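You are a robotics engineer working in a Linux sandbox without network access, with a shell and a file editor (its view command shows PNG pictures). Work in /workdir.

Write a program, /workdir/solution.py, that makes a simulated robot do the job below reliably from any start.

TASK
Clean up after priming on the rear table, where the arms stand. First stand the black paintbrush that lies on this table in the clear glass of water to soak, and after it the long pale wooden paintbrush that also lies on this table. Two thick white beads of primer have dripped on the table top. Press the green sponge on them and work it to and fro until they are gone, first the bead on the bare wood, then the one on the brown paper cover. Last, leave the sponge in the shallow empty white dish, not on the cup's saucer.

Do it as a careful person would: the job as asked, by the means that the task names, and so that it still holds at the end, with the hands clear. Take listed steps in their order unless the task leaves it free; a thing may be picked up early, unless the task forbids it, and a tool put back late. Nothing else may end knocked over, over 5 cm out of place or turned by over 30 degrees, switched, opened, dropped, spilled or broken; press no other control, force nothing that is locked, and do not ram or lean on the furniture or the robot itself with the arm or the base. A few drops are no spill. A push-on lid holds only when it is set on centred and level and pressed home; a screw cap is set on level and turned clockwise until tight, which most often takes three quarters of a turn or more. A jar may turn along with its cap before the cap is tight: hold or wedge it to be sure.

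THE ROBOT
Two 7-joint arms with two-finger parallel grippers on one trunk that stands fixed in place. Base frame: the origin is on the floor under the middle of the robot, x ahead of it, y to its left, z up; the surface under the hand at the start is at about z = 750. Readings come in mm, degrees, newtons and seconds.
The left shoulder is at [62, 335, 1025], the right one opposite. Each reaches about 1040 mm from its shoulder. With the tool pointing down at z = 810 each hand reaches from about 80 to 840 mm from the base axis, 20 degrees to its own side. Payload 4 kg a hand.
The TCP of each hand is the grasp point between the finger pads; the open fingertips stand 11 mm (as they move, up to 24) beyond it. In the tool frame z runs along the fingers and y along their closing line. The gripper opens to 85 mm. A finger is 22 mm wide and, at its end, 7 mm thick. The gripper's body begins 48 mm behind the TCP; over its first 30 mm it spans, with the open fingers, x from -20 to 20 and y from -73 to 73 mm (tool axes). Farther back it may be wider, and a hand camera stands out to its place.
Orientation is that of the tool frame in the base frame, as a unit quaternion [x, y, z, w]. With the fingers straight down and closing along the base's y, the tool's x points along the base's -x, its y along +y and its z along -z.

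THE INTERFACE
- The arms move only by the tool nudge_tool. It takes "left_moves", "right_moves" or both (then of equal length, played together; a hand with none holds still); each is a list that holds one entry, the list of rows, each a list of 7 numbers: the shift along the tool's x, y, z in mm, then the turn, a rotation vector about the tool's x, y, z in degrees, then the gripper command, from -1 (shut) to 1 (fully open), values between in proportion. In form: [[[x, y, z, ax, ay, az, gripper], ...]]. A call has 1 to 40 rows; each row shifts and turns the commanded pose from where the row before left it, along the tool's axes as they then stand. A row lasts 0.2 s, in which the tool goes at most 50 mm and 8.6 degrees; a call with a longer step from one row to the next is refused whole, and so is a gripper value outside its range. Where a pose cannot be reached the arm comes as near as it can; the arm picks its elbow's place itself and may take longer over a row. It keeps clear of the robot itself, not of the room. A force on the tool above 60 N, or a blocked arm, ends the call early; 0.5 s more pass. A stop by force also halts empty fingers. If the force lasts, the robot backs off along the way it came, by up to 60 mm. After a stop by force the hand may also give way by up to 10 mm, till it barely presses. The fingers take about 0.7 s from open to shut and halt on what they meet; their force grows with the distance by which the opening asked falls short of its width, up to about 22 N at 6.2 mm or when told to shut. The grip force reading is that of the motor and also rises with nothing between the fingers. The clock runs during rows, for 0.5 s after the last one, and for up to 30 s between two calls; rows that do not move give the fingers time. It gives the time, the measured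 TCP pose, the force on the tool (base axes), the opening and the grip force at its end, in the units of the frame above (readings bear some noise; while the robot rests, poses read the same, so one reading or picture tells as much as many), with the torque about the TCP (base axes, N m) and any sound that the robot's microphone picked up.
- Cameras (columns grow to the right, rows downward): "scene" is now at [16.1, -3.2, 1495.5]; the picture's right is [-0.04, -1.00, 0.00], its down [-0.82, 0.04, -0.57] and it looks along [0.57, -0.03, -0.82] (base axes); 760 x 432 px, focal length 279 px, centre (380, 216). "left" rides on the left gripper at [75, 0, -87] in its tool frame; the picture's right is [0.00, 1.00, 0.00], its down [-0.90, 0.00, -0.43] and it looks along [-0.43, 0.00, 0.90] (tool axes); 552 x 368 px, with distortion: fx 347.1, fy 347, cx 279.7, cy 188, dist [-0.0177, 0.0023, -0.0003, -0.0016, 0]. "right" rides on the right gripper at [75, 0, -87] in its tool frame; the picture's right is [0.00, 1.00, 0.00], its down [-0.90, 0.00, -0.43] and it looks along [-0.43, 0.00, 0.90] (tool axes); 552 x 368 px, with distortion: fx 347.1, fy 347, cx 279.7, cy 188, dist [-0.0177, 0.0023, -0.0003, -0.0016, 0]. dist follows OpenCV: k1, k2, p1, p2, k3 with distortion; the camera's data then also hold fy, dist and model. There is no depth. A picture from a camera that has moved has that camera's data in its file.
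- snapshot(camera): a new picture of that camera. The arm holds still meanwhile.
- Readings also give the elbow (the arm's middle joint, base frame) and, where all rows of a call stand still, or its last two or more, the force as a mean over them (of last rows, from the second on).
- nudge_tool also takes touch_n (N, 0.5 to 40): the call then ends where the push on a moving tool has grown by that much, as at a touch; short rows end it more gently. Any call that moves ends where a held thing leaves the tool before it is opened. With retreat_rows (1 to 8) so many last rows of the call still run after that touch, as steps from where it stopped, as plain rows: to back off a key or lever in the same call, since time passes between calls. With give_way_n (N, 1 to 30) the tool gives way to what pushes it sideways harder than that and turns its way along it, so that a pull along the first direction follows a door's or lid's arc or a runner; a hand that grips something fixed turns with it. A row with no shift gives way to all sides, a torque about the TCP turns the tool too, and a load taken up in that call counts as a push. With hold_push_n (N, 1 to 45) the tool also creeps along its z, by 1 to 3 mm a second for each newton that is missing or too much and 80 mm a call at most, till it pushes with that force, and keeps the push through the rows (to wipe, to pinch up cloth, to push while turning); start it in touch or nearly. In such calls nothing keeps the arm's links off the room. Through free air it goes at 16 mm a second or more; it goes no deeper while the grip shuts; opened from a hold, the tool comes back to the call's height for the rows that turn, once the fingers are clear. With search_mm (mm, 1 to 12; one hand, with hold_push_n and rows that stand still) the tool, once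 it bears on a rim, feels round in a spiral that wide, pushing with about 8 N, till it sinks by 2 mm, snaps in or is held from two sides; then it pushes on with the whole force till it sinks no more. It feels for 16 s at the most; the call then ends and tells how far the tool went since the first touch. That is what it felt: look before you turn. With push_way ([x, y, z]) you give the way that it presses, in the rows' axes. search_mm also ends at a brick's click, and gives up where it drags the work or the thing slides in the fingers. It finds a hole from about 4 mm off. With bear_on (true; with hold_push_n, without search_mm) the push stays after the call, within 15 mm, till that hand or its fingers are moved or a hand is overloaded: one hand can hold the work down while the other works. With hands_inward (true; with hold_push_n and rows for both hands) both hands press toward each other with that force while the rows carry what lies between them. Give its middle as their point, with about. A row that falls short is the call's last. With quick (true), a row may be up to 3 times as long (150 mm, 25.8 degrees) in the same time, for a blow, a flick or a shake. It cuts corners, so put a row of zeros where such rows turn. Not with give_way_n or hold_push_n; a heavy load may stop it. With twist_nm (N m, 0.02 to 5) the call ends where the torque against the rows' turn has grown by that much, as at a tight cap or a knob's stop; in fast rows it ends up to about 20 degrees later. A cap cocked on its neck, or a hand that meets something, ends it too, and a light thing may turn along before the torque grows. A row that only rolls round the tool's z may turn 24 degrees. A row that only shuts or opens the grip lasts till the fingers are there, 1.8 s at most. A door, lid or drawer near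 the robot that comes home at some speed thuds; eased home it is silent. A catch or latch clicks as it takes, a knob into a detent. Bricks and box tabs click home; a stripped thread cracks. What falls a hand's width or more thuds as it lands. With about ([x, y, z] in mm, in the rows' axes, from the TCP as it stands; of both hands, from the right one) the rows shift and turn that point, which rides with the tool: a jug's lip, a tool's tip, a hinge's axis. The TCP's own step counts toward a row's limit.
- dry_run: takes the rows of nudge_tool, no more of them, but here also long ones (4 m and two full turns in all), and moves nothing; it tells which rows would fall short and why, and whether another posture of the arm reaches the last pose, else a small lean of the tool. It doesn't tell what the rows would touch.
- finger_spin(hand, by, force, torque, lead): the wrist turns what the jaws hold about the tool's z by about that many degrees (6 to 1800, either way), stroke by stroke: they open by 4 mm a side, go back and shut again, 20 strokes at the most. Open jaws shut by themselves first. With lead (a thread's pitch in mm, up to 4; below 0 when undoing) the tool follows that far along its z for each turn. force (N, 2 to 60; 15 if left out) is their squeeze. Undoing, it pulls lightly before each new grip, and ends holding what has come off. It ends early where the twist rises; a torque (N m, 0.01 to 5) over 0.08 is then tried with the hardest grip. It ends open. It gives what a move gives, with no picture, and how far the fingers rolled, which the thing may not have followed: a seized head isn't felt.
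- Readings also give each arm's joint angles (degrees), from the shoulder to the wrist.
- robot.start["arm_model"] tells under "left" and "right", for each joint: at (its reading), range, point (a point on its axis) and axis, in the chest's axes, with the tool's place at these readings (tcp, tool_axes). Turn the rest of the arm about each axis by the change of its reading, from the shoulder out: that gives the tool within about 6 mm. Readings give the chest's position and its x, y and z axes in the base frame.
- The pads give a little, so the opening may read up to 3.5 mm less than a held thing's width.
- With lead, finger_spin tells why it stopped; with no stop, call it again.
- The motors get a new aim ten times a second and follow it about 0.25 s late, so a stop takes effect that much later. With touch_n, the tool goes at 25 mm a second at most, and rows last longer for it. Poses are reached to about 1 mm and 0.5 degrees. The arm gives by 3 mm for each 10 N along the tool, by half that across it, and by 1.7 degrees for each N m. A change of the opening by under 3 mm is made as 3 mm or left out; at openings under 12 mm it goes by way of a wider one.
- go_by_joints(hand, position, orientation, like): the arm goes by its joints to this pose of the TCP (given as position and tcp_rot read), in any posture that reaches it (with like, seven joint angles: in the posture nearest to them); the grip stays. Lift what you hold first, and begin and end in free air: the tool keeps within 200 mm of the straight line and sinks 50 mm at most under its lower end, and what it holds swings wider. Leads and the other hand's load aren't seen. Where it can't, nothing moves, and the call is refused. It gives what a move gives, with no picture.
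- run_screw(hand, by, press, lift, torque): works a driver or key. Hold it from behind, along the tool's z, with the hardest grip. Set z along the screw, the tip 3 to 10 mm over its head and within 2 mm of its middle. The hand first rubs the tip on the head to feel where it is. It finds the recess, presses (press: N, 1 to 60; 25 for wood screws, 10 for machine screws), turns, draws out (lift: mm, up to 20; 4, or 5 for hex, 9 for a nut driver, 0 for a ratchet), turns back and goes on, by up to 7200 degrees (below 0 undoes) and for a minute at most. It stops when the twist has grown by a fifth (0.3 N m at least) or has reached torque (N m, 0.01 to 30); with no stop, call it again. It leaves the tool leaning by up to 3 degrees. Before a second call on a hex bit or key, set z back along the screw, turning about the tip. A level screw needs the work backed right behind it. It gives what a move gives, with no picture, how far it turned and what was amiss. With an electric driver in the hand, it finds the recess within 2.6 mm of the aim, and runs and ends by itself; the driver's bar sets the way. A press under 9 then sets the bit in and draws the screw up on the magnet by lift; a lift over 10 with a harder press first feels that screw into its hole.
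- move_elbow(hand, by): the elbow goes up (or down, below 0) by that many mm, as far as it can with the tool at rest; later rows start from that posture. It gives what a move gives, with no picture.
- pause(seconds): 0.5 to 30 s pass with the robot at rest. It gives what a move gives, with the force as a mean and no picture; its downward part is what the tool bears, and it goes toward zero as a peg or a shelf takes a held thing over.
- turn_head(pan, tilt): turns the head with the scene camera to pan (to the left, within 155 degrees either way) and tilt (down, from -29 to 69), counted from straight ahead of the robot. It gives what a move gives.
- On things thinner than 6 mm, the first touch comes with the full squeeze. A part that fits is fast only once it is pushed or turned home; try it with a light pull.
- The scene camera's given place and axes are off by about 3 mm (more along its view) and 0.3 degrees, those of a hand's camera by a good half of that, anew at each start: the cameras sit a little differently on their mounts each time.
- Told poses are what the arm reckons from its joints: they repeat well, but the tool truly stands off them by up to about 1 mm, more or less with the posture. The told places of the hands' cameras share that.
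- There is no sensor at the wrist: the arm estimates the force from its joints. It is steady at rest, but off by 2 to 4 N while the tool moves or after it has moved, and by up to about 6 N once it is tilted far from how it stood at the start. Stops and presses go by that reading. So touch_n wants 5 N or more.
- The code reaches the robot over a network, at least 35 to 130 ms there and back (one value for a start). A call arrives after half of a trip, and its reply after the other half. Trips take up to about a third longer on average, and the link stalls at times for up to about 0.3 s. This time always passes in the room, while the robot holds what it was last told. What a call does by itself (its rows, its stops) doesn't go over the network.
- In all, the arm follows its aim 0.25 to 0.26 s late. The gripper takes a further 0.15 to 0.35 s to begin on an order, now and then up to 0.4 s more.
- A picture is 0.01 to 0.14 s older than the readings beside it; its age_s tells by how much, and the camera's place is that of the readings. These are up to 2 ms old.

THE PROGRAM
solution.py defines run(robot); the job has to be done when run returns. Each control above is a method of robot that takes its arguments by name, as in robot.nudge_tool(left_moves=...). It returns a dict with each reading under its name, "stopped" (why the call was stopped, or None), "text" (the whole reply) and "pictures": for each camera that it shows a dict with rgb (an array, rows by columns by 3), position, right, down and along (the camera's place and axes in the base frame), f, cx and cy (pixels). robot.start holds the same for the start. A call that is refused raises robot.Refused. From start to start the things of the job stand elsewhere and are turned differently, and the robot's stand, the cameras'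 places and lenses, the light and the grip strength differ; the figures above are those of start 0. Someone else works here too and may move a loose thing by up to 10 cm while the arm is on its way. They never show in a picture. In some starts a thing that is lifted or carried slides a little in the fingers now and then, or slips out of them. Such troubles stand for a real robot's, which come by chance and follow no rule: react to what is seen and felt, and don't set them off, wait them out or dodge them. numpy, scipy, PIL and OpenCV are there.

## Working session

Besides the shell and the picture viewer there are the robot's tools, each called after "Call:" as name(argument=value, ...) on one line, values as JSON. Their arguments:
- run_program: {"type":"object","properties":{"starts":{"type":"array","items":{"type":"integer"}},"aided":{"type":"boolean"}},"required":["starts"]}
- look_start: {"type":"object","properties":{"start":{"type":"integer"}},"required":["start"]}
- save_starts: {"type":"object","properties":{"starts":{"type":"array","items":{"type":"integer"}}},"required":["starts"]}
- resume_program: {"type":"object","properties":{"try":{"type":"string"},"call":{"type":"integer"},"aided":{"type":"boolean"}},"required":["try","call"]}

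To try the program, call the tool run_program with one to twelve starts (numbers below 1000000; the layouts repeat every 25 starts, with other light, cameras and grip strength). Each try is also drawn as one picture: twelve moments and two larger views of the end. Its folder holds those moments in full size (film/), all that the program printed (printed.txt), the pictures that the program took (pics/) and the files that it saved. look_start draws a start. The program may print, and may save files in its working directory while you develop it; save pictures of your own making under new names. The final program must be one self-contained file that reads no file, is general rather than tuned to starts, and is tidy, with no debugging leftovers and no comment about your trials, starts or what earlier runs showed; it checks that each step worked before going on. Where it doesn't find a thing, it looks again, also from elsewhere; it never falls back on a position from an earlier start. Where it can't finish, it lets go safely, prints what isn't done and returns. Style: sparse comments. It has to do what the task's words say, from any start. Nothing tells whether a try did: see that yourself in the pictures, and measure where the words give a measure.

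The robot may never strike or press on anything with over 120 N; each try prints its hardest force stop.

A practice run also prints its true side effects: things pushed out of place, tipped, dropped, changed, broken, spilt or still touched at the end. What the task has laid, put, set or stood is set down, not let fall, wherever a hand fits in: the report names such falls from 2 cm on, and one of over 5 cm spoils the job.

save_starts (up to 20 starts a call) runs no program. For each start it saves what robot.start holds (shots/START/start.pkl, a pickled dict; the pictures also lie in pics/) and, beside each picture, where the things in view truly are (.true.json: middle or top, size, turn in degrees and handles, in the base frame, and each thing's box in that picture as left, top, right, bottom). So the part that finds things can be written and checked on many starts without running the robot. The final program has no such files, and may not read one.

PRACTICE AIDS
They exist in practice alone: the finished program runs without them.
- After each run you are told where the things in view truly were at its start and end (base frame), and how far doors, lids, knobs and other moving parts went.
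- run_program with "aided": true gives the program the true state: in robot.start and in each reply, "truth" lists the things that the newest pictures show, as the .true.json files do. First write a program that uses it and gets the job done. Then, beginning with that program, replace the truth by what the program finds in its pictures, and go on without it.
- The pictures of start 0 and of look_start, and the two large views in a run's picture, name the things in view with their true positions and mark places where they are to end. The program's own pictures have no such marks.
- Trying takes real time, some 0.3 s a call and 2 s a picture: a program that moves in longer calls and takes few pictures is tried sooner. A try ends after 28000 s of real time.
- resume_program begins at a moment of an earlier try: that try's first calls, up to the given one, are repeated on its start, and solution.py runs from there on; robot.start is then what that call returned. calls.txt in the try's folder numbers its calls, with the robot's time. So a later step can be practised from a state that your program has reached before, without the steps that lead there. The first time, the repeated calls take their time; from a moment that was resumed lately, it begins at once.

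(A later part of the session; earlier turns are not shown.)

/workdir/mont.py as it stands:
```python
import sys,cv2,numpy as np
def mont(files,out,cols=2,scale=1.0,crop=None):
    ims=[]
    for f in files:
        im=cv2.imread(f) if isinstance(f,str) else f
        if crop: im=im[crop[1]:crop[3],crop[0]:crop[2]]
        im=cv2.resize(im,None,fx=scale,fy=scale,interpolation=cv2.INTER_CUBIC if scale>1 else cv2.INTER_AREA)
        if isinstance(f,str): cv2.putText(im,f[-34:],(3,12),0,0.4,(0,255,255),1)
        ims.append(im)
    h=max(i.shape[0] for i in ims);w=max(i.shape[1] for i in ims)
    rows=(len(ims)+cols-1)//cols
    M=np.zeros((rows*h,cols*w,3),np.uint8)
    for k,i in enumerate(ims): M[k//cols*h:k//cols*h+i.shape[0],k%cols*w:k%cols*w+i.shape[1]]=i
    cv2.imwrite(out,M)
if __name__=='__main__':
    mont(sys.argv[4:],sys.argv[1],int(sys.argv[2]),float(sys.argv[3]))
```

```bash
cd /workdir && cat dev/f_job.py
```

```text
# ---------------------------------------------------------------- the job

# What a hand holds, and the tool's pose as it took it, from the spot of the table under the thing's middle.
Hold = namedtuple("Hold", "name offset R spot")
STEEP, SLANTED = (0, 12, 25, 38), (25, 38, 50, 62)
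WORKSPACE = np.array([600.0, -100.0, TABLE]), 680
BETWEEN_ARMS = np.array([520.0, -60.0, TABLE])


def hands_for(point):
    return HANDS if point[1] > -60 else HANDS[::-1]


def in_tool(brush, found, p, R):
    return Fit(found.score, R.T @ (found.at - found.axis * brush.length / 2 - p), R.T @ found.axis)


class Job:
    def __init__(self, robot):
        self.robot, self.body = robot, Body(robot)
        self.views, self.known, self.holds = [], {}, {}
        self.shun, self.handled, self.beads = [], [], []

    # ---- looking

    def look(self, camera):
        view = View(self.robot.snapshot(camera=camera)["pictures"][camera])
        if camera in self.holds and self.holds[camera].name == SPONGE.name and view.hide_sponge() < 0.06:
            self.drop_hold(camera)
            raise Trouble("the sponge is not in the fingers")
        for hand in HANDS:
            if hand == camera:
                view.hide_fingers(self.body.width(hand))
            else:
                view.hide_balls(self.body.balls(hand))
        return view

    def survey(self, thorough=False):
        """Looks over the table with the head; thoroughly, also with the hands."""
        body = self.body
        free = [hand for hand in HANDS if hand not in self.holds]
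        for hand in free:
            body.park(hand)
        body.now = self.robot.turn_head(pan=-8, tilt=56)
        self.views = [self.look("scene")]
        roll = strongest(find_rolls(self.views[0], *WORKSPACE))
        if roll.score > 0.8:
            body.posts["roll"] = (roll.at, ROLL_RADIUS + 3, ROLL_TOP + 3)
        if not self.shun:
            self.shun = [bead.at for bead in self.guesses(BEAD)[:2]]
        for hand in free if thorough else ():
            for x, y in ((380, 60), (380, 400), (700, 380), (700, 60)):
                if body.aim(hand, np.array([[x, y * SIDE[hand], TABLE]]), 480, STEEP):
                    self.views.append(self.look(hand))
            body.park(hand)

    def guesses(self, thing):
        finds = [find for view in self.views for find in thing.find(view, *WORKSPACE)]
        kept = []
        for find in sorted(finds, key=lambda find: -find.score):
            if find.score > 0.4 * thing.sure and all(apart(find.at, other.at) > 40 for other in kept):
                kept.append(find)
        return kept

    def view_of(self, points, distance, avoid=()):
        """A picture of the points from a hand: from the one with the sponge if there is one."""
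        for hand in sorted(hands_for(points[0]), key=lambda hand: hand not in self.holds):
            if OTHER[hand] not in self.holds:
                self.body.park(OTHER[hand])
            if self.body.aim(hand, points, distance, STEEP, avoid):
                return self.look(hand)
        raise Trouble("no hand can get a look at it")

    def confirm(self, thing, guess, eyes, other):
        """Looks at a guessed place from near by; gives the find and its picture, or None."""
        for _ in range(3):
            points = extremes(thing, guess)
            if thing is GLASS:
                points = np.vstack([points] + [rod[-1, :3] for rod in self.body.rods.values()])
            view = self.view_of(points, thing.distance, eyes)
            found = strongest(find for find in thing.find(view, guess.at, 200) if other(find))
            if found.score < 0.6 * thing.sure:
                eyes.append(view.eye)
                return None
            if np.isfinite(view.sample(extremes(thing, found))).all() and apart(found.at, guess.at) < 50:
                if found.score >= thing.sure:
                    return found, view
            if apart(found.at, guess.at) < 15:
                eyes.append(view.eye)
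            guess = found
        return (found, view) if found.score >= thing.sure else None

    def locate(self, thing, besides=()):
        """Finds a thing, looking again and from elsewhere where it has to; gives the find and its picture."""
        def other(find):
            return all(apart(find.at, spot) > 90 for spot in besides)

        eyes = []
        for effort in range(0 if thing.name in self.known and not besides else 1, 5):
            if effort > 1 or not self.views:
                self.survey(thorough=effort > 2)
            guesses = self.guesses(thing) if effort else [self.known[thing.name]]
            for guess in list(filter(other, guesses))[:min(effort, 3) or 1]:
                result = self.confirm(thing, guess, eyes, other)
                if result:
                    self.note(thing, result[0])
                    return result
        raise Trouble(f"the {thing.name} was not found")

    def note(self, thing, found):
        if thing is GLASS:
            for rod in self.body.rods.values():
                rod[:, :3] += level(found.at - self.known[GLASS.name].at)
            self.body.posts[GLASS.name] = (found.at, GLASS_RADIUS + 2, GLASS_RIM)
        self.known[thing.name] = found

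    # ---- taking and setting down

    def take_hold(self, hand, name, found, balls):
        p, R = self.body.pose(hand)
        spot = at_height(found.at, TABLE)
        self.holds[hand] = Hold(name, p - spot, R, spot)
        self.body.load[hand] = np.column_stack([(balls[:, :3] - p) @ R, balls[:, 3]])
        self.known.pop(name, None)

    def drop_hold(self, hand):
        self.holds.pop(hand, None)
        self.body.load[hand] = self.body.claimed[hand] = NO_BALLS

    def let_go(self, hand, distance):
        sponge = hand in self.holds and self.holds[hand].name == SPONGE.name
        self.drop_hold(hand)
        self.body.fingers(hand, 76 if sponge else max(45, self.body.width(hand)))
        self.body.back_off(hand, distance)

    def poses_at(self, hand, spots, turns):
        """Tool poses that hold the load over spots of the table as it lay, turned about the vertical."""
        return spots + apply(turned(UP, turns), self.holds[hand].offset), turned(UP, turns) @ self.holds[hand].R

    def price_of(self, hand, P, R):
        """For the load's sweep over the table through the points P (goal, point, 3), and for the arm's reach."""
        load = self.body.load[hand]
        centres = P[:, :, None] + (load[:, :3] @ flip(R))[:, None]
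        rims = centres[..., None, :] + load[:, 3, None, None] * heading(np.arange(0, 360, 90))
        stretch = self.body.arms[hand].stretch(P, R[:, None]).max(1)
        price = 8 * clutter(self.views[0], rims).mean((1, 2, 3)) + np.clip(stretch - 660, 0, None) / 25
        return np.where((self.body.gap(centres, load[:, 3]).min(1) < 3) | (stretch > 731), np.inf, price)

    def lay_down(self, hand, goal):
        """Sets the load on bare table near goal, or if there is no way there, straight down."""
        x, y, turns = grid(range(-160, 161, 40), range(-160, 161, 40), range(0, 360, 30))
        p, R = self.poses_at(hand, goal + np.column_stack([x, y, 0 * x]), turns)
        price = 2 * self.price_of(hand, p[:, None], R) + np.hypot(x, y) / 120
        self.body.travel(hand, down_to(p, LIFT * UP), R, price)
        self.body.feel(hand, at_height(self.body.pose(hand)[0], p[0, 2] + 1), 6, 3)
        self.let_go(hand, LIFT)

    def recover(self):
        """Gets both hands empty and out of the way."""
        body = self.body
        body.now = self.robot.pause(seconds=1)
        for hand in sorted(HANDS, key=lambda hand: (hand in self.holds, -body.pose(hand)[0][2])):
            if hand in self.holds and self.still_holds(hand):
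                p = body.pose(hand)[0]
                if p[2] < TABLE + 60:
                    self.let_go(hand, LIFT)
                else:
                    self.lay_down(hand, self.holds[hand].spot)
            elif body.pose(hand)[0][2] < 1000 or hand in self.holds:
                self.let_go(hand, 80)
            body.park(hand)
        self.views = []

    def still_holds(self, hand):
        if self.holds[hand].name != SPONGE.name:
            return 5 < self.body.width(hand) < 20
        return View(self.robot.snapshot(camera=hand)["pictures"][hand]).hide_sponge() >= 0.06

    # ---- the brushes

    def soak(self, brush):
        if brush in self.handled and self.stands(brush):
            return
        if GLASS.name not in self.known:
            self.locate(GLASS)
        for _ in range(4):
            found = self.locate(LYING[brush.name])[0]
            self.body.rods.pop(brush.name, None)
            for hand in hands_for(found.at):
                self.body.park(OTHER[hand])
                held = self.pick(hand, brush, found, FIRM_ROLL, for_glass=True)
                if held:
                    self.stand(hand, brush, held)
                    if not self.stands(brush):
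                        raise Trouble(f"the {brush.name} is not seen standing in the glass")
                    return
            self.bring_nearer(brush, found)
        raise Trouble(f"no grasp takes the {brush.name} to the glass")

    def pick(self, hand, brush, found, most_roll, for_glass=False):
        """Pinches a lying brush; gives how it lies in the tool frame, or None if this hand has no such grasp."""
        body = self.body
        p, R, price = brush_grasps(brush, found, most_roll)
        stops = down_to(p, -LIFT * R[..., 2])
        price[body.arms[hand].stretch(stops, R[:, None]).max(1) > 731] = np.inf
        if not np.isfinite(price).any():
            return None
        routes = body.routes(hand, stops, R, price, cheapest(price, 24), 32)
        if for_glass:
            onward = np.full(len(routes.cost), np.inf)
            for i in cheapest(routes.cost, 10):
                k = routes.goal[i]
                onward[i] = stand_routes(body, hand, brush, self.known[GLASS.name].at, self.shun,
                                         routes.Q[i, WAY_STEPS - 1], stops[k, 0], R[k],
                                         in_tool(brush, found, p[k], R[k]), 25).cost.min()
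            routes = routes._replace(cost=routes.cost + onward)
        i = body.best(hand, routes)
        if i is None:
            return None
        body.opening[hand] = 32
        body.go(hand, routes.P[i, :WAY_STEPS], routes.R[i, :WAY_STEPS])
        seen = fit_lying(self.look(hand), brush, found.at, found.axis, (2, 6, 3), unseen=0.6)
        if seen.score < 0.55:
            raise Trouble(f"the {brush.name} is no longer where it lay")
        turn = frame(seen.axis, UP) @ frame(found.axis, UP).T
        p, R = seen.at + turn @ (p[routes.goal[i]] - found.at), turn @ R[routes.goal[i]]
        body.move(hand, [p - 40 * R[:, 2], p - 8 * R[:, 2]], R, 0.6)
        body.fingers(hand, 19)
        body.feel(hand, p + 4 * R[:, 2])
        body.fingers(hand, 0)
        if not 6 < body.width(hand) < 17:
            raise Trouble(f"the fingers missed the {brush.name}")
        self.take_hold(hand, brush.name, seen, brush_balls(brush, seen.at - seen.axis * brush.length / 2, seen.axis))
        if brush not in self.handled:
            self.handled.append(brush)
        return in_tool(brush, seen, *body.pose(hand))

    def bring_nearer(self, brush, found):
        """Lays a brush where both arms reach it, or slides it inward if it lies too far for a firm grasp."""
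        body, hand = self.body, hands_for(found.at)[0]
        body.park(OTHER[hand])
        if self.pick(hand, brush, found, FIRM_ROLL):
            body.back_off(hand, LIFT)
            self.lay_down(hand, BETWEEN_ARMS)
        elif self.pick(hand, brush, found, 25):
            p, R = body.pose(hand)
            inward = unit(level(body.arms[hand].shoulder - p))
            turn, length = grid(range(-60, 61, 15), (40, 70, 100))
            shift = length[:, None] * apply(turned(UP, turn), inward)
            sweeps = p + np.array([0.4, 0.7, 1])[:, None] * shift[:, None]
            price = self.price_of(hand, sweeps, np.tile(R, (len(shift), 1, 1))) - shift @ inward / 40
            if np.isfinite(price).any():
                goal = p + shift[np.argmin(price)]
                body.move(hand, [p + 2 * UP, goal + 2 * UP, goal + 0.5 * UP], R, 0.2)
            self.let_go(hand, LIFT)
        else:
            raise Trouble(f"the {brush.name} is out of reach")
        self.known[brush.name] = found
        self.views = []

    def stand(self, hand, brush, held):
        """Carries the brush to the glass and lowers it in, while the other hand watches."""
        body, watcher = self.body, OTHER[hand]
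        body.back_off(hand, LIFT)
        for attempt in range(6):
            glass = self.known[GLASS.name]
            routes = stand_routes(body, hand, brush, glass.at, self.shun, None, *body.pose(hand), held, 100)
            i = body.best(hand, routes)
            if i is None:
                body.park(watcher)
                if attempt == 0:
                    break
                continue
            P, R = routes.P[i], routes.R[i]
            body.go(hand, P[:OVER + 1], R[:OVER + 1], 0.7)
            body.claimed[hand] = np.vstack([body.balls(hand, routes.Q[i, k]) for k in (INSIDE, -1)])
            now = self.watch(hand, brush, held)
            if max(np.linalg.norm(now.tip - held.tip), 130 * np.linalg.norm(now.axis - held.axis)) > 9:
                held, body.load[hand] = now, brush_balls(brush, now.tip, now.axis)
                continue
            if apart(glass.at, self.known[GLASS.name].at) > 7:
                continue
            left = body.feel(hand, P[INSIDE] + level(self.known[GLASS.name].at - glass.at) / 2, 5 + attempt / 2, 4)
            seen = strongest(find_glasses(self.look(watcher), glass.at, 150))
            if left < 30 and (seen.score < GLASS.sure or apart(seen.at, glass.at) < 20):
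                p, R = body.pose(hand)
                body.rods[brush.name] = brush_balls(brush, p + R @ held.tip, R @ held.axis)
                self.let_go(hand, 65)
                for one in sorted(HANDS, key=lambda one: one != watcher):
                    body.park(one)
                return
            body.move(hand, P[OVER], None, 0.4)
        raise Trouble(f"the {brush.name} found no way into the glass")

    def watch(self, hand, brush, held):
        """Finds the glass anew under a held brush; gives how the brush now lies in the tool frame."""
        body, watcher, eyes = self.body, OTHER[hand], []
        for _ in range(3):
            p, R = body.pose(hand)
            tip, axis, glass = p + R @ held.tip, R @ held.axis, self.known[GLASS.name]
            points = np.vstack([extremes(GLASS, glass)[1:], tip + np.outer([0, 0.3, 0.95, 1.05], axis) * brush.length])
            if not body.aim(watcher, points, 400, SLANTED, eyes, facing=R[:, 1]):
                break
            view = self.look(watcher)
            if not self.still_holds(hand):
                raise Trouble("it slipped out of the fingers")
            eyes.append(view.eye)
            seen = strongest(find_glasses(view, glass.at, 150))
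            fit = fit_held(view, brush, tip, axis, p + 18 * R[:, 2], R[:, 1])
            if seen.score >= 0.4 and fit.score >= 0.4:
                self.note(GLASS, seen)
                return Fit(fit.score, R.T @ (fit.tip - p), R.T @ fit.axis)
        del self.known[GLASS.name]
        raise Trouble(f"the glass and the {brush.name} over it could not be made out")

    def stands(self, brush):
        """Looks at the glass, twice if need be, and tells whether the brush stands in it."""
        eyes = []
        for _ in range(2):
            result = self.confirm(GLASS, self.known[GLASS.name], eyes, bool) if eyes else self.locate(GLASS)
            if result:
                glass, view = result
                eyes.append(view.eye)
                standing = []
                for one in self.handled:
                    fit = fit_standing(view, one, glass.at)
                    if fit.score > (0.6 if one.dark else 0.43):
                        standing.append(one)
                        self.body.rods[one.name] = brush_balls(one, fit.tip, fit.axis)
                        view.hide_balls(self.body.rods[one.name], 2)
                if brush in standing:
                    return True
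        return False

    # ---- the sponge

    def find_both_beads(self):
        """Notes each bead with the place round it where white marks are primer, the one on the wood first."""
        self.survey()
        beads = []
        for _ in range(2):
            self.known.pop(BEAD.name, None)
            found, view = self.locate(BEAD, [bead.at for bead, _ in beads])
            points, marks, seen = white_marks(view, found.at)
            labels = cv2.connectedComponents(marks.astype(np.uint8))[1]
            own = labels == np.bincount(labels[marks & (apart(points, found.at) < 20)], minlength=1).argmax()
            near = ring_round(own, -1, 4)
            foreign = ring_round((marks | ~seen | off_plain(view, points)) & ~near, -1, 8)
            beads.append((found, near | (apart(points, found.at) < 66) & ~foreign))
        yellow = np.nan_to_num(np.subtract(*[yellowness(self.views[0], bead.at) for bead, _ in beads]))
        self.beads = beads if yellow + (beads[1][0].at[1] - beads[0][0].at[1]) / 8000 > 0 else beads[::-1]

    def sponge_hand(self, goal):
        """The hand that holds the sponge, which it first takes if need be."""
        if self.holds:
            return next(iter(self.holds))
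        body, found = self.body, self.locate(SPONGE)[0]
        p, R, price = sponge_grasps(found)
        for hand in hands_for(found.at):
            body.park(OTHER[hand])
            reach = apart(goal, body.arms[hand].shoulder)
            k = body.travel(hand, down_to(p, LIFT * UP), R, price * (1 + (reach > 650)), 85)
            if k is not None:
                break
        else:
            raise Trouble("the sponge is out of reach")
        seen = strongest(find_sponges(self.look(hand), found.at, 160))
        if apart(seen.at, found.at) > 9 or abs(seen.axis @ found.axis) < 0.97:
            raise Trouble("the sponge is no longer where it lay")
        body.move(hand, p[k] + 30 * UP, R[k], 0.6)
        if body.feel(hand, p[k], 8, 3) > 4:
            raise Trouble("a finger met something on its way down round the sponge")
        body.fingers(hand, SPONGE_GRIP)
        self.take_hold(hand, SPONGE.name, found, sponge_balls(found))
        body.move(hand, p[k] + LIFT * UP, R[k], 0.5)
        self.look(hand)
        return hand

    def wipe(self, which):
        if not self.beads:
            self.find_both_beads()
        bead, zone = self.beads[which]
        hand, spot = self.sponge_hand(bead.at), bead.at
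        for attempt in range(4):
            self.rub(hand, spot, WIPE_HEIGHT - min(attempt, 2))
            left = self.primer_left(bead, zone)
            if len(left) < 6:
                return
            spot = np.median(left, 0)
        raise Trouble("primer is left after wiping")

    def primer_left(self, bead, zone):
        """The points of the zone that are still white, from as many looks as it takes to see it all."""
        unseen, white, wanted = zone.copy(), np.zeros_like(zone), extremes(BEAD, bead)
        for _ in range(4):
            points, marks, seen = white_marks(self.view_of(wanted, 350), bead.at)
            white |= marks & unseen
            unseen &= ~seen
            if unseen.sum() < 0.03 * zone.sum():
                return points[white]
            wanted = points[unseen][::unseen.sum() // 12]
        raise Trouble("the wiped place cannot be seen")

    def rub(self, hand, spot, height):
        """Presses the sponge on the spot until the fingertips are at that height, and works it to and fro."""
        body = self.body
        turns, size = grid(range(0, 360, 15), (1, 0.6))
        p, R = self.poses_at(hand, spot + (height - GRIP_HEIGHT) * UP, turns)
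        ways = np.stack([unit(level(R[..., 0])), R[..., 1]], 1) * size[:, None, None]
        corners = p[:, None] + grid((-24, 24), (-17, 17)).T @ ways
        price = self.price_of(hand, corners, R) + 8 * (1 - size)
        price += 0.3 * np.linalg.norm(rotvec(body.pose(hand)[1].T @ R), axis=1)
        k = body.travel(hand, np.concatenate([down_to(p, (LIFT + 6) * UP), corners], 1), R, price)
        if k is None:
            raise Trouble("the sponge cannot be brought to the bead")
        body.move(hand, p[k] + 25 * UP, R[k], 0.6)
        if body.feel(hand, p[k], 16, 3) > 12:
            raise Trouble("something is under the sponge")
        body.move(hand, p[k] + STROKES @ ways[k], R[k], 0.25)
        body.move(hand, p[k] + (LIFT + 6) * UP, R[k], 0.5)

    def put_away(self):
        body = self.body
        for _ in range(3):
            hand = self.sponge_hand(BETWEEN_ARMS)
            dish = self.locate(DISH)[0]
            p, R = self.poses_at(hand, at_height(dish.at, TABLE + 11), np.arange(0, 360, 15.0))
            price = np.clip(body.arms[hand].stretch(p, R) - 660, 0, None) / 25
            price += 0.3 * np.linalg.norm(rotvec(body.pose(hand)[1].T @ R), axis=1)
            k = body.travel(hand, down_to(p, LIFT * UP), R, price)
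            if k is None:
                raise Trouble("the sponge cannot be brought to the dish")
            seen = strongest(find_dishes(self.look(hand), dish.at, 20))
            if seen.score < 0.2 or apart(seen.at, dish.at) > 8:
                continue
            body.move(hand, p[k] + 20 * UP, R[k], 0.6)
            body.feel(hand, p[k], 6, 2)
            self.let_go(hand, LIFT)
            view = self.view_of(extremes(DISH, dish), 300)
            sponge = strongest(find_sponges(view, dish.at, 160, base=TABLE + 11))
            view.hide_sponge()
            dish = strongest(find_dishes(view, dish.at, 120))
            if min(sponge.score, dish.score) > 0.25 and apart(sponge.at, dish.at) < 16:
                return
            self.known[SPONGE.name] = sponge
        raise Trouble("the sponge is not seen in the middle of the dish")

    def finish(self):
        if not all(self.stands(brush) for brush in (BLACK, PALE)):
            raise Trouble("a brush is no longer seen standing in the glass")
        for hand in HANDS:
            self.body.park(hand)


def attempt(job, step):
    """Tries a step a few times, from empty hands after each failure; tells whether it worked."""
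    for _ in range(5):
        try:
            if not job.views:
                job.survey()
            step()
            return True
        except Trouble as trouble:
            print("Trouble:", trouble)
        for _ in range(2):
            try:
                job.recover()
                break
            except Trouble as trouble:
                print("Trouble while letting go:", trouble)
    return False


def run(robot):
    job = Job(robot)
    steps = [("stand the black brush in the glass", partial(job.soak, BLACK)),
             ("stand the pale brush in the glass", partial(job.soak, PALE)),
             ("wipe the bead off the wood", partial(job.wipe, 0)),
             ("wipe the bead off the paper", partial(job.wipe, 1)),
             ("leave the sponge in the dish", job.put_away),
             ("check the brushes and clear the hands", job.finish)]
    for done, (name, step) in enumerate(steps):
        if not attempt(job, step):
            print("Not done:", "; ".join(name for name, _ in steps[done:]))
            return
        print("Done:", name)
```

```bash
cd /workdir && cat dev/x_log.py env.py data.py tags.py sub.py build.sh
```

```text
# ======== development only
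import pickle as _pk, inspect as _in
np.set_printoptions(precision=1, suppress=True, linewidth=220)
class Logged:
    def __init__(self, robot):
        self._r = robot; self.Refused = robot.Refused; self.n = 0; self.job = None
        self.start = dict(robot.start); self.state = robot.start; self.truth = {}
        self._keep(robot.start, 'start')
    def _keep(self, r, tag):
        for t in r.get('truth', []):
            old = self.truth.get(t['name'])
            if old and t['name'] not in ('glass pebble', 'code card') and tag[:3] != 'rub' and 'centre' in t and np.linalg.norm(np.subtract(t['centre'], old['centre'])) > 6 and max(t['centre'][2], old['centre'][2]) - t.get('size', [0,0,31])[2] / 2 < 757:
                print(f'  #{self.n} MOVED', t['name'], old['centre'], '->', t['centre'], old.get('yaw'), t.get('yaw'), tag)
            self.truth[t['name']] = t
        if 'left_position' in r: self.state = r
        for cam, pic in r.get('pictures', {}).items():
            st = {k: v for k, v in self.state.items() if k not in ('pictures', 'truth')}
            st['arm_model'] = self.start.get('arm_model')
            d = dict(pic); d.pop('rgb')
            j = self.job
            extra = {} if j is None else dict(holds={h: tuple(v) for h, v in j.holds.items()}, load=dict(j.body.load), rods={k: v.copy() for k, v in j.body.rods.items()}, known={k: tuple(v) for k, v in j.known.items()})
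            _pk.dump({'cam': cam, 'pic': d, 'state': st, 'truth': r.get('truth'), 'tag': tag, 'n': self.n, **extra}, open(f'm{self.n:03d}_{cam}.pkl', 'wb'))
    def __getattr__(self, name):
        def call(**kw):
            self.n += 1
            f = _in.currentframe().f_back; names = []
            while f:
                if f.f_code.co_name in vars(Job) and f.f_code.co_name not in ('look', 'view_of', 'locate'):
                    th = f.f_locals.get('thing') or f.f_locals.get('brush')
                    names.append(f.f_code.co_name + (':' + th.name.split()[0] if th else ''))
                f = f.f_back
            tag = ' '.join(names[:2])
            r = getattr(self._r, name)(**kw)
            self._keep(r, tag)
            if name == 'dry_run':
                if 'short' in r['text']: print(f'  #{self.n} dry [{tag}]:', r['text'][:130].replace('\n', ' '))
            elif r.get('stopped') and 'as much as was asked' not in r['stopped']: print(f'  #{self.n} stopped [{tag}]:', r['stopped'][:160])
            if tag.startswith('rub') and name == 'nudge_tool' and len(kw['right_moves'][0] if 'right_moves' in kw else []) > 25: print('   rub z', r['right_position'][2] - self.job.holds['right'].offset[2] - 750 + GRIP_HEIGHT, r['right_ft_force'])
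            if name == 'go_by_joints': print(f'  #{self.n} go_by_joints')
            if 'sound' in r['text'] or 'heard' in r['text']: print(f'  #{self.n}', [l for l in r['text'].split('\n') if 'sound' in l or 'heard' in l])
            return r
        return call
_NAMES = {'black brush': 'flat paintbrush', 'pale brush': 'bristle paintbrush', 'glass': 'brush water glass', 'sponge': 'sponge', 'dish': 'drip dish'}
_L = None
def _show(x):
    if isinstance(x, (Find, Fit)): return f'({x.score:.2f} {x[1]} {np.degrees(np.arctan2(-x.axis[1], -x.axis[0])):.0f}/{np.degrees(np.arcsin(x.axis[2])):.0f})'
    if isinstance(x, tuple) and len(x) == 2 and isinstance(x[1], View): return _show(x[0])
    return str(x)
def _true(name):
    t = _L.truth.get(_NAMES.get(name))
    return '' if not t else f"true {t['centre']} {t.get('yaw')} {t.get('foot_top_z', t.get('top_z'))}"
def _wrap(owner, name, text):
    f = owner[name] if isinstance(owner, dict) else getattr(owner, name)
    def g(*a, **k):
        r = f(*a, **k)
        s = text(r, *a, **k)
        if s: print(f"#{_L.n} t={_L.state['time']:.0f} {name}", s, flush=True)
        return r
    if isinstance(owner, dict): owner[name] = g
    else: setattr(owner, name, g)
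def _mid(fit, brush): return fit.tip + fit.axis * brush.length / 2
_wrap(Job, 'confirm', lambda r, s, thing, guess, *a: f'{thing.name} guess {_show(guess)} -> {_show(r)} {_true(thing.name)}')
_wrap(Job, 'survey', lambda r, s, thorough=False: f"{thorough} roll {s.body.posts.get('roll', [None])[0]} shun {s.shun}")
_wrap(Job, 'pick', lambda r, s, hand, brush, found, roll, **k: f'{hand} {roll} {k} ' + ('none' if r is None else f'z {s.body.pose(hand)[1][:, 2] * 100} y {s.body.pose(hand)[1][2, 1] * 100:.0f} fit {r.score:.2f} tip {r.tip} w {s.body.width(hand)} {_true(brush.name)}'))
_wrap(globals(), 'fit_held', lambda r, view, brush, tip, axis, pinch, hinge: f'{r.score:.2f} dtip {r.tip - tip} mid {_mid(r, brush)} {_show(r)} nominal {tip + axis * brush.length / 2} side {abs(unit(view.eye - pinch) @ hinge):.2f} w {[_L.job.body.width(h) for h in _L.job.holds]} {_true(brush.name)}')
_wrap(globals(), 'fit_standing', lambda r, view, brush, glass: f'{brush.name} mid {_mid(r, brush)} {_show(r)} {_true(brush.name)}')
_wrap(globals(), 'strongest', lambda r, finds: _in.stack()[2].function in ('watch', 'stand', 'sponge_hand', 'put_away') and f'[{_in.stack()[2].function}] {_show(r)} ' + ' '.join(_true(n) for n in (['glass'] if _in.stack()[2].function in ('watch', 'stand') else ['sponge', 'dish'])))
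_wrap(Body, 'feel', lambda r, s, hand, *a: f"[{_in.stack()[2].function}] left {r:.1f} F {s.now[hand + '_ft_force']} {'touch' if s.now['stopped'] else ''}")
def _marks(r, view, middle):
    j = _L.job
    for b, zone in j.beads:
        if apart(b.at, middle) < 1:
            im = np.clip(np.nan_to_num(np.exp(view.sample(r[0])) - 8), 0, 255).astype(np.uint8)[..., ::-1].copy()
            m = im.copy(); m[r[1]] = (255, 0, 0); m[r[1] & zone] = (0, 0, 255); m[ring_round(zone, 0, 1)] = (0, 255, 0)
            cv2.imwrite(f'marks{_L.n:03d}.png', np.hstack([im[::-1, ::-1], m[::-1, ::-1]]))
            t = _L.truth.get('sponge'); h = next(iter(j.holds), None); s = ''
            if t and h: p, R = j.body.pose(h); s = f"sponge in tool {(np.array(t['centre']) - p) @ R} w {j.body.width(h)} g {j.body.now[h + '_grip_force']}"
            return f'left {(r[1] & zone).sum()} seen {r[2][zone].mean():.2f} {s}'
_wrap(globals(), 'white_marks', _marks)
_wrap(globals(), 'yellowness', lambda r, view, middle: f'{middle} {r:.3f}')
_init = Job.__init__
def _new_init(self, robot): _init(self, robot); robot.job = self
Job.__init__ = _new_init
_run = run
def run(robot):
    global _L
    _L = Logged(robot)
    _run(_L)
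    print('time', _L.state['time'], 'calls', _L.n)
import sys,os; sys.path.insert(0,'/workdir')
from data import *; from mont import mont
exec(''.join(open('/workdir/dev/'+f).read() for f in ('a_head.py','b_kin.py','c_view.py','c_find.py','d_body.py','e_plan.py','f_job.py')))
np.set_printoptions(precision=2,suppress=True,linewidth=200)
class Rb: pass
def body(m):
    rb=Rb(); rb.start=m['state']; return Body(rb)
def view(m):
    b=body(m); cam=m['cam']; v=View(pic(m))
    if cam in m.get('holds',{}) and m['holds'][cam][0]=='sponge': v.hide_sponge()
    for h in HANDS:
        if h==cam: v.hide_fingers(b.width(h))
        else: v.hide_balls(b.balls(h))
    return v
def show(col): return np.ascontiguousarray(np.clip(np.nan_to_num(np.exp(col)-8),0,255).astype(np.uint8)[::-1,::-1,::-1])
def gray(a,lo,hi): return cv2.cvtColor(np.ascontiguousarray(np.clip((np.nan_to_num(a,nan=lo)-lo)/(hi-lo)*255,0,255).astype(np.uint8)[::-1,::-1]),cv2.COLOR_GRAY2BGR)
def true_brush(m,name):
    t=truth(m,name)
    if t is None: return None
    tl=np.radians(t['tilt']) if t['centre'][2]>762 else 0
    a=-heading(t['yaw']*1.0)*np.cos(tl)+UP*np.sin(tl)
    return np.array(t['centre'])-a*t['size'][0]/2,a
import glob,pickle,os,cv2
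def load(d):
    out=[]
    for cam in ('left','right','scene'):
        ms=sorted(glob.glob(f'{d}/m*_{cam}.pkl')); ps=sorted(glob.glob(f'{d}/pics/*_{cam}.png'))
        ps=ps[len(ps)-len(ms):]
        for f,p in zip(ms,ps):
            m=pickle.load(open(f,'rb')); m['file']=p; m['run']=os.path.basename(d); out.append(m)
    return sorted(out,key=lambda m:m['n'])
def pic(m):
    return dict(m['pic'],rgb=cv2.imread(m['file'])[...,::-1].copy())
import json
def shots():
    out=[]
    for d in sorted(glob.glob('/workdir/shots/*'),key=lambda d:int(d.split('/')[-1])):
        s=pickle.load(open(d+'/start.pkl','rb'))
        T=[t for c in ('scene','left','right') for t in json.load(open(f'{d}/pics/000_{c}.true.json'))['things']]
        for cam,p in s['pictures'].items():
            p=dict(p); p.pop('rgb')
            out.append(dict(cam=cam,pic=p,state={k:v for k,v in s.items() if k!='pictures'},truth=T,tag='start',n=0,file=f'{d}/pics/000_{cam}.png',run='shot'+d.split('/')[-1]))
    return out
def truth(m,name):
    for t in m['truth'] or []:
        if t['name']==name: return t
import sys,cv2
from mont import mont
from data import *
pat=sys.argv[2].split(','); cols=int(sys.argv[3]); sc=float(sys.argv[4])
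ims=[]
for d in sys.argv[1].split(','):
  for m in load(d):
    if any((m['tag']+' '+m['cam']).startswith(p) or p==str(m['n']) for p in pat):
        im=cv2.imread(m['file'])
        if im.shape[1]>552: im=im[30:398,100:652]
        im=im.copy(); cv2.putText(im,f"{m['run'][:3]} {m['n']} {m['tag']} {m['cam']}",(3,16),0,0.6,(0,255,255),2); ims.append(im)
mont(ims,'/workdir/view/a.png',cols,sc)
def sub(f,a,b):
    f='/workdir/dev/'+f; s=open(f).read(); assert s.count(a)==1,(f,a,s.count(a)); open(f,'w').write(s.replace(a,b,1))
#!/bin/sh
cd /workdir/dev
cat a_head.py b_kin.py c_view.py c_find.py d_body.py e_plan.py f_job.py > ../clean.py
if [ "$1" = dev ]; then cat ../clean.py x_log.py > ../solution.py; else cp ../clean.py ../solution.py; fi
python -m pyflakes ../clean.py 2>/dev/null; python -c "import ast;ast.parse(open('../solution.py').read())"; wc -l ../solution.py
```

```bash
cd /workdir && python tags.py runs/007_start8,runs/007_start4,runs/007_start10,runs/007_start2,runs/007_start9,runs/006_start0 "watch:pale" 3 0.9; ls runs/007_start8; cat runs/007_start8/printed.txt | cut -c1-260 | head -90
```

```text
calls.txt
film
film.png
m000_left.pkl
m000_right.pkl
m000_scene.pkl
m006_scene.pkl
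m009_left.pkl
m012_left.pkl
m017_left.pkl
m029_scene.pkl
m032_left.pkl
m035_left.pkl
m038_left.pkl
m041_left.pkl
m051_right.pkl
m053_right.pkl
m062_left.pkl
m067_right.pkl
m070_right.pkl
m084_scene.pkl
m087_left.pkl
m090_left.pkl
m095_right.pkl
m098_right.pkl
m108_left.pkl
m111_left.pkl
m116_left.pkl
m121_left.pkl
m123_left.pkl
m132_left.pkl
m136_scene.pkl
m139_left.pkl
m144_right.pkl
m147_right.pkl
m150_right.pkl
m153_right.pkl
m158_right.pkl
m168_right.pkl
m178_right.pkl
m181_right.pkl
m191_right.pkl
m201_right.pkl
m211_right.pkl
m214_right.pkl
m217_right.pkl
m224_right.pkl
m231_scene.pkl
m234_left.pkl
m237_left.pkl
marks168.png
marks178.png
marks181.png
marks191.png
marks201.png
marks211.png
pics
printed.txt
solution.py
#6 t=17 survey False roll [ 915.4 -254.5  975. ] shun [array([355.9, 234.4, 750. ]), array([ 728.2, -124.7,  750. ])]
#9 t=22 confirm glass guess (0.67 [472.1 381.4 841. ] -180/0) -> (0.81 [477.2 378.1 841. ] -180/0) true [477.0, 376.0, 796.0] -5.0 [750.0, 842.0]
#12 t=26 confirm black brush guess (0.84 [840.   84.7 755.5] -97/0) -> (0.79 [846.9  77.6 755.5] -98/0) true [846.0, 78.0, 755.0] -98.0 [748.0, 762.0]
#12 t=26 pick left 10 {'for_glass': True} none
#14 t=32 pick right 10 {'for_glass': True} none
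#14 t=32 pick left 10 {} none
#20 t=43 feel [pick] left 4.7 F [-0.8, -0.4, 3.3] touch
#21 t=45 pick left 25 {} z [ 33.9  -5.3 -93.9] y 34 fit 0.63 tip [-125.5    0.2   24. ] w 10.0 true [846.0, 78.0, 755.0] -98.0 [748.0, 762.0]
  #22 MOVED flat paintbrush [846.0, 78.0, 755.0] -> [779.0, 98.0, 755.0] -98.0 -97.0 bring_nearer:black soak:black
  #22 stopped [bring_nearer:black soak:black]: stopped in row 11 (left hand): the held thing left the tool; the commanded pose is now the measured one
Trouble: it slipped out of the fingers
  #24 MOVED flat paintbrush [779.0, 98.0, 755.0] -> [785.0, 97.0, 755.0] -97.0 -97.0 let_go recover
#29 t=59 survey False roll [ 917.3 -255.   975. ] shun [array([355.9, 234.4, 750. ]), array([ 728.2, -124.7,  750. ])]
#32 t=62 confirm glass guess (0.81 [477.2 378.1 841. ] -180/0) -> (0.79 [478.1 376.5 841. ] -180/0) true [477.0, 376.0, 796.0] -5.0 [750.0, 842.0]
#32 t=62 fit_standing black brush mid [477.2 341.1 850.1] (0.05 [458.5 398.6 760. ] 108/56) true [785.0, 97.0, 755.0] -97.0 [748.0, 762.0]
#35 t=65 confirm glass guess (0.79 [478.1 376.5 841. ] -180/0) -> (0.84 [478.3 376.3 841. ] -180/0) true [477.0, 376.0, 796.0] -5.0 [750.0, 842.0]
#35 t=65 fit_standing black brush mid [478.6 414.3 856.8] (0.12 [478.  365.3 760. ] -91/63) true [785.0, 97.0, 755.0] -97.0 [748.0, 762.0]
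#38 t=69 confirm black brush guess (0.84 [779.2 101.8 755.5] -95/0) -> (0.81 [786.2  95.4 755.5] -97/0) true [785.0, 97.0, 755.0] -97.0 [748.0, 762.0]
#44 t=81 feel [pick] left 3.9 F [-2.1, 0.7, 6.1] 
#45 t=83 pick left 10 {'for_glass': True} z [  6.9 -22.1 -97.3] y 9 fit 0.75 tip [-139.5   -0.9   52. ] w 9.6 true [786.0, 96.0, 756.0] -95.0 [746.0, 766.0]
#51 t=95 strongest [watch] (0.65 [475.  377.2 841. ] -180/0) true [477.0, 376.0, 796.0] -5.0 [750.0, 842.0]
#51 t=95 fit_held 0.67 dtip [-0.5 -0.2 -3.5] mid [479.  442.6 964.8] (0.67 [478.6 385.5 872.6] -90/58) nominal [479.6 442.7 968.4] side 0.65 w [9.6] true [480.0, 441.0, 964.0] -90.0 [867.0, 1062.0]
#52 t=102 feel [stand] left 6.9 F [-2.1, 0.1, 3.1] touch
#53 t=102 strongest [stand] (0.68 [474.9 377.  841. ] -180/0) true [477.0, 376.0, 796.0] -5.0 [750.0, 842.0]
#62 t=117 confirm glass guess (0.65 [475.  377.2 841. ] -180/0) -> (0.87 [478.8 375.3 841. ] -180/0) true [477.0, 376.0, 796.0] -5.0 [750.0, 842.0]
#62 t=117 fit_standing black brush mid [478.2 413.3 856.7] (0.88 [478.5 364.  760. ] -90/63) true [476.0, 414.0, 853.0] -89.0 [760.0, 946.0]
Done: stand the black brush in the glass
#67 t=125 confirm pale brush guess (0.66 [ 698.3 -270.2  755.5] -161/0) -> (0.87 [ 693.5 -273.4  755.5] -161/0) true [696.0, -275.0, 756.0] -161.0 [748.0, 764.0]
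#73 t=138 feel [pick] left 4.4 F [-0.3, 0.3, 1.2] touch
#74 t=140 pick right 10 {'for_glass': True} z [  -0.     0.2 -100. ] y -0 fit 0.83 tip [-157.5   -1.    19.2] w 12.8 true [696.0, -274.0, 756.0] -161.0 [748.0, 764.0]
  #77 stopped [stand:pale soak:pale]: stopped in row 8 (right hand): the held thing left the tool; the commanded pose is now the measured one
Trouble: it slipped out of the fingers
#84 t=156 survey False roll [ 915.4 -254.4  975. ] shun [array([355.9, 234.4, 750. ]), array([ 728.2, -124.7,  750. ])]
#87 t=160 confirm glass guess (0.87 [478.8 375.3 841. ] -180/0) -> (0.79 [478.7 376.1 841. ] -180/0) true [477.0, 376.0, 796.0] -5.0 [750.0, 842.0]
#87 t=160 fit_standing black brush mid [478. 413. 853.] (0.87 [475.4 357.1 760. ] -93/59) true [476.0, 414.0, 853.0] -89.0 [760.0, 946.0]
#87 t=160 fit_standing pale brush mid [482.5 426.3 870.2] (0.31 [466.  348.3 760. ] -102/54) true [637.0, -108.0, 756.0] -162.0 [748.0, 764.0]
#90 t=163 confirm glass guess (0.79 [478.7 376.1 841. ] -180/0) -> (0.77 [478.9 376.3 841. ] -180/0) true [477.0, 376.0, 796.0] -5.0 [750.0, 842.0]
#90 t=163 fit_standing black brush mid [478.4 410.5 847.3] (0.93 [479.4 346.  760. ] -89/54) true [476.0, 414.0, 853.0] -89.0 [760.0, 946.0]
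#90 t=163 fit_standing pale brush mid [435.4 392.9 886.3] (0.29 [473.1 359.6 760. ] -41/68) true [637.0, -108.0, 756.0] -162.0 [748.0, 764.0]
#95 t=172 confirm pale brush guess (0.74 [ 637.9 -102.9  755.5] -162/0) -> (0.90 [ 635.2 -106.5  755.5] -162/0) true [637.0, -108.0, 756.0] -162.0 [748.0, 764.0]
#101 t=185 feel [pick] left 4.5 F [-1.4, 1.1, 2.1] touch
#102 t=187 pick right 10 {'for_glass': True} z [  -0.8   -0.3 -100. ] y 0 fit 0.80 tip [-157.6   -0.    20.7] w 12.8 true [637.0, -108.0, 756.0] -162.0 [748.0, 764.0]
#108 t=198 strongest [watch] (0.80 [477.  377.3 841. ] -180/0) true [477.0, 376.0, 796.0] -5.0 [750.0, 842.0]
#108 t=198 fit_held 0.30 dtip [-0.3 -0.2  1.7] mid [463.3 440.9 998.9] (0.30 [463.  382.6 876. ] -90/65) nominal [463.1 439.6 997.9] side 0.68 w [12.8] true [463.0, 440.0, 999.0] -90.0 [873.0, 1125.0]
#111 t=203 strongest [watch] (0.75 [475.4 374.8 841. ] -180/0) true [477.0, 376.0, 796.0] -5.0 [750.0, 842.0]
#111 t=203 fit_held 0.56 dtip [ 22.2  81.2 -20.6] mid [466.1 446.6 987.3] (0.56 [485.4 464.2 853.8] 42/79) nominal [463.2 439.6 998. ] side 0.81 w [12.8] true [463.0, 440.0, 999.0] -90.0 [873.0, 1126.0]
#116 t=216 strongest [watch] (0.79 [478.7 375.8 841. ] -180/0) true [477.0, 376.0, 796.0] -5.0 [750.0, 842.0]
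#116 t=216 fit_held 0.42 dtip [-46.1 -19.1  69.5] mid [ 528.   309.1 1023.5] (0.42 [423.2 339.2 942.3] 164/37) nominal [508.6 318.3 996.7] side 0.76 w [12.8] true [508.0, 314.0, 1011.0] 164.0 [922.0, 1099.0]
#121 t=224 strongest [watch] (0.74 [478.  377.2 841. ] -180/0) true [477.0, 376.0, 796.0] -5.0 [750.0, 842.0]
#121 t=224 fit_held 0.43 dtip [-0.2 -0.4  0.9] mid [462.2 439.1 999. ] (0.43 [461.2 381.7 875.7] -91/65) nominal [462.3 439.3 998.3] side 0.44 w [12.8] true [462.0, 427.0, 977.0] -91.0 [850.0, 1103.0]
#122 t=230 feel [stand] left 21.8 F [-2.3, -0.8, 4.2] touch
#123 t=230 strongest [stand] (0.60 [477.8 377.8 841. ] -180/0) true [477.0, 376.0, 796.0] -5.0 [750.0, 842.0]
#132 t=247 confirm glass guess (0.74 [478.  377.2 841. ] -180/0) -> (0.71 [477.9 375.4 841. ] -180/0) true [477.0, 376.0, 796.0] -5.0 [750.0, 842.0]
#132 t=247 fit_standing black brush mid [480.1 413.5 858.9] (0.91 [475.5 369.1 760. ] -96/66) true [479.0, 414.0, 853.0] -88.0 [760.0, 946.0]
#132 t=247 fit_standing pale brush mid [468.7 425.3 874.5] (0.48 [469.1 351.9 760. ] -90/57) true [467.0, 426.0, 876.0] -89.0 [759.0, 992.0]
Done: stand the pale brush in the glass
#136 t=252 survey False roll [ 916.8 -254.4  975. ] shun [array([355.9, 234.4, 750. ]), array([ 728.2, -124.7,  750. ])]
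#139 t=257 confirm bead of primer guess (0.96 [355.9 234.5 750. ] -73/0) -> (0.98 [360.6 231.2 750. ] -74/0) 
#147 t=272 confirm bead of primer guess (0.78 [ 730.3 -124.7  750. ] -73/0) -> (0.74 [ 731. -128.  750.] -70/0) 
#147 t=272 yellowness [360.6 231.2 750. ] 0.412
#147 t=272 yellowness [ 731. -128.  750.] 0.533
#150 t=275 confirm sponge guess (0.70 [ 414.3 -143.6  750. ] -50/0) -> (0.59 [ 417.2 -144.4  750. ] -46/0) true [416.0, -147.0, 766.0] None 782.0
#153 t=282 strongest [sponge_hand] (0.60 [ 413.9 -144.3  750. ] 133/0) true [416.0, -147.0, 766.0] None 782.0 true [366.0, -341.0, 758.0] 85.0 [750.0, 766.0]
#155 t=287 feel [sponge_hand] left 1.0 F [-2.4, 0.8, 1.2] 
#162 t=300 feel [rub] left 5.1 F [-2.0, 0.3, 7.8] 
   rub z 6.699999999999932 [-1.5, 4.6, 7.8]
   rub z 5.2999999999999545 [-4.4, -6.8, 8.8]
#168 t=320 white_marks left 360 seen 0.97 sponge in tool [ 0.5 -0.2 29.8] w 40.0 g 5.8
#172 t=328 feel [rub] left 5.0 F [-2.6, -0.6, 9.4] 
   rub z 5.7999999999999545 [-1.4, 5.7, 8.3]
   rub z 4.0 [-5.2, -5.4, 9.0]
#178 t=348 white_marks left 45 seen 0.96 sponge in tool [ 1.3 -1.  29.1] w 40.0 g 5.3
#181 t=350 white_marks left 58 seen 0.71 sponge in tool [ 0.9 -0.9 29. ] w 40.0 g 5.1
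#185 t=357 feel [rub] left 5.4 F [-1.5, -0.6, 7.9] 
   rub z 4.899999999999977 [3.8, 5.3, 7.1]
   rub z 2.699999999999932 [-7.8, -3.9, 9.6]
#191 t=376 white_marks left 0 seen 0.97 sponge in tool [ 0.  -1.  28.5] w 40.0 g 5.4
Done: wipe the bead off the wood
#195 t=385 feel [rub] left 4.2 F [-1.9, -1.2, 7.6] 
   rub z 5.899999999999977 [-2.9, 5.3, 7.2]
   rub z 5.0 [-1.1, -6.5, 7.4]
#201 t=404 white_marks left 13 seen 0.98 sponge in tool [ 0.3 -1.2 28.9] w 40.0 g 5.3
#205 t=412 feel [rub] left 4.7 F [-1.1, -0.2, 10.3] 
   rub z 4.899999999999977 [-6.3, 5.2, 8.5]
   rub z 4.100000000000023 [1.4, -4.4, 9.2]
#211 t=431 white_marks left 0 seen 0.98 sponge in tool [ 0.7 -0.4 28.5] w 40.0 g 5.2
Done: wipe the bead off the paper
#214 t=435 confirm dish guess (0.66 [ 363.2 -337.3  765. ] -180/0) -> (0.80 [ 367.7 -339.3  765. ] -180/0) true [366.0, -341.0, 758.0] 85.0 [750.0, 766.0]
#217 t=439 strongest [put_away] (0.51 [ 367.1 -341.   765. ] -180/0) true [367.0, -339.0, 867.0] None 887.0 true [366.0, -341.0, 758.0] 85.0 [750.0, 766.0]
#219 t=443 feel [put_away] left 0.7 F [-0.9, 0.5, 2.0] 
```

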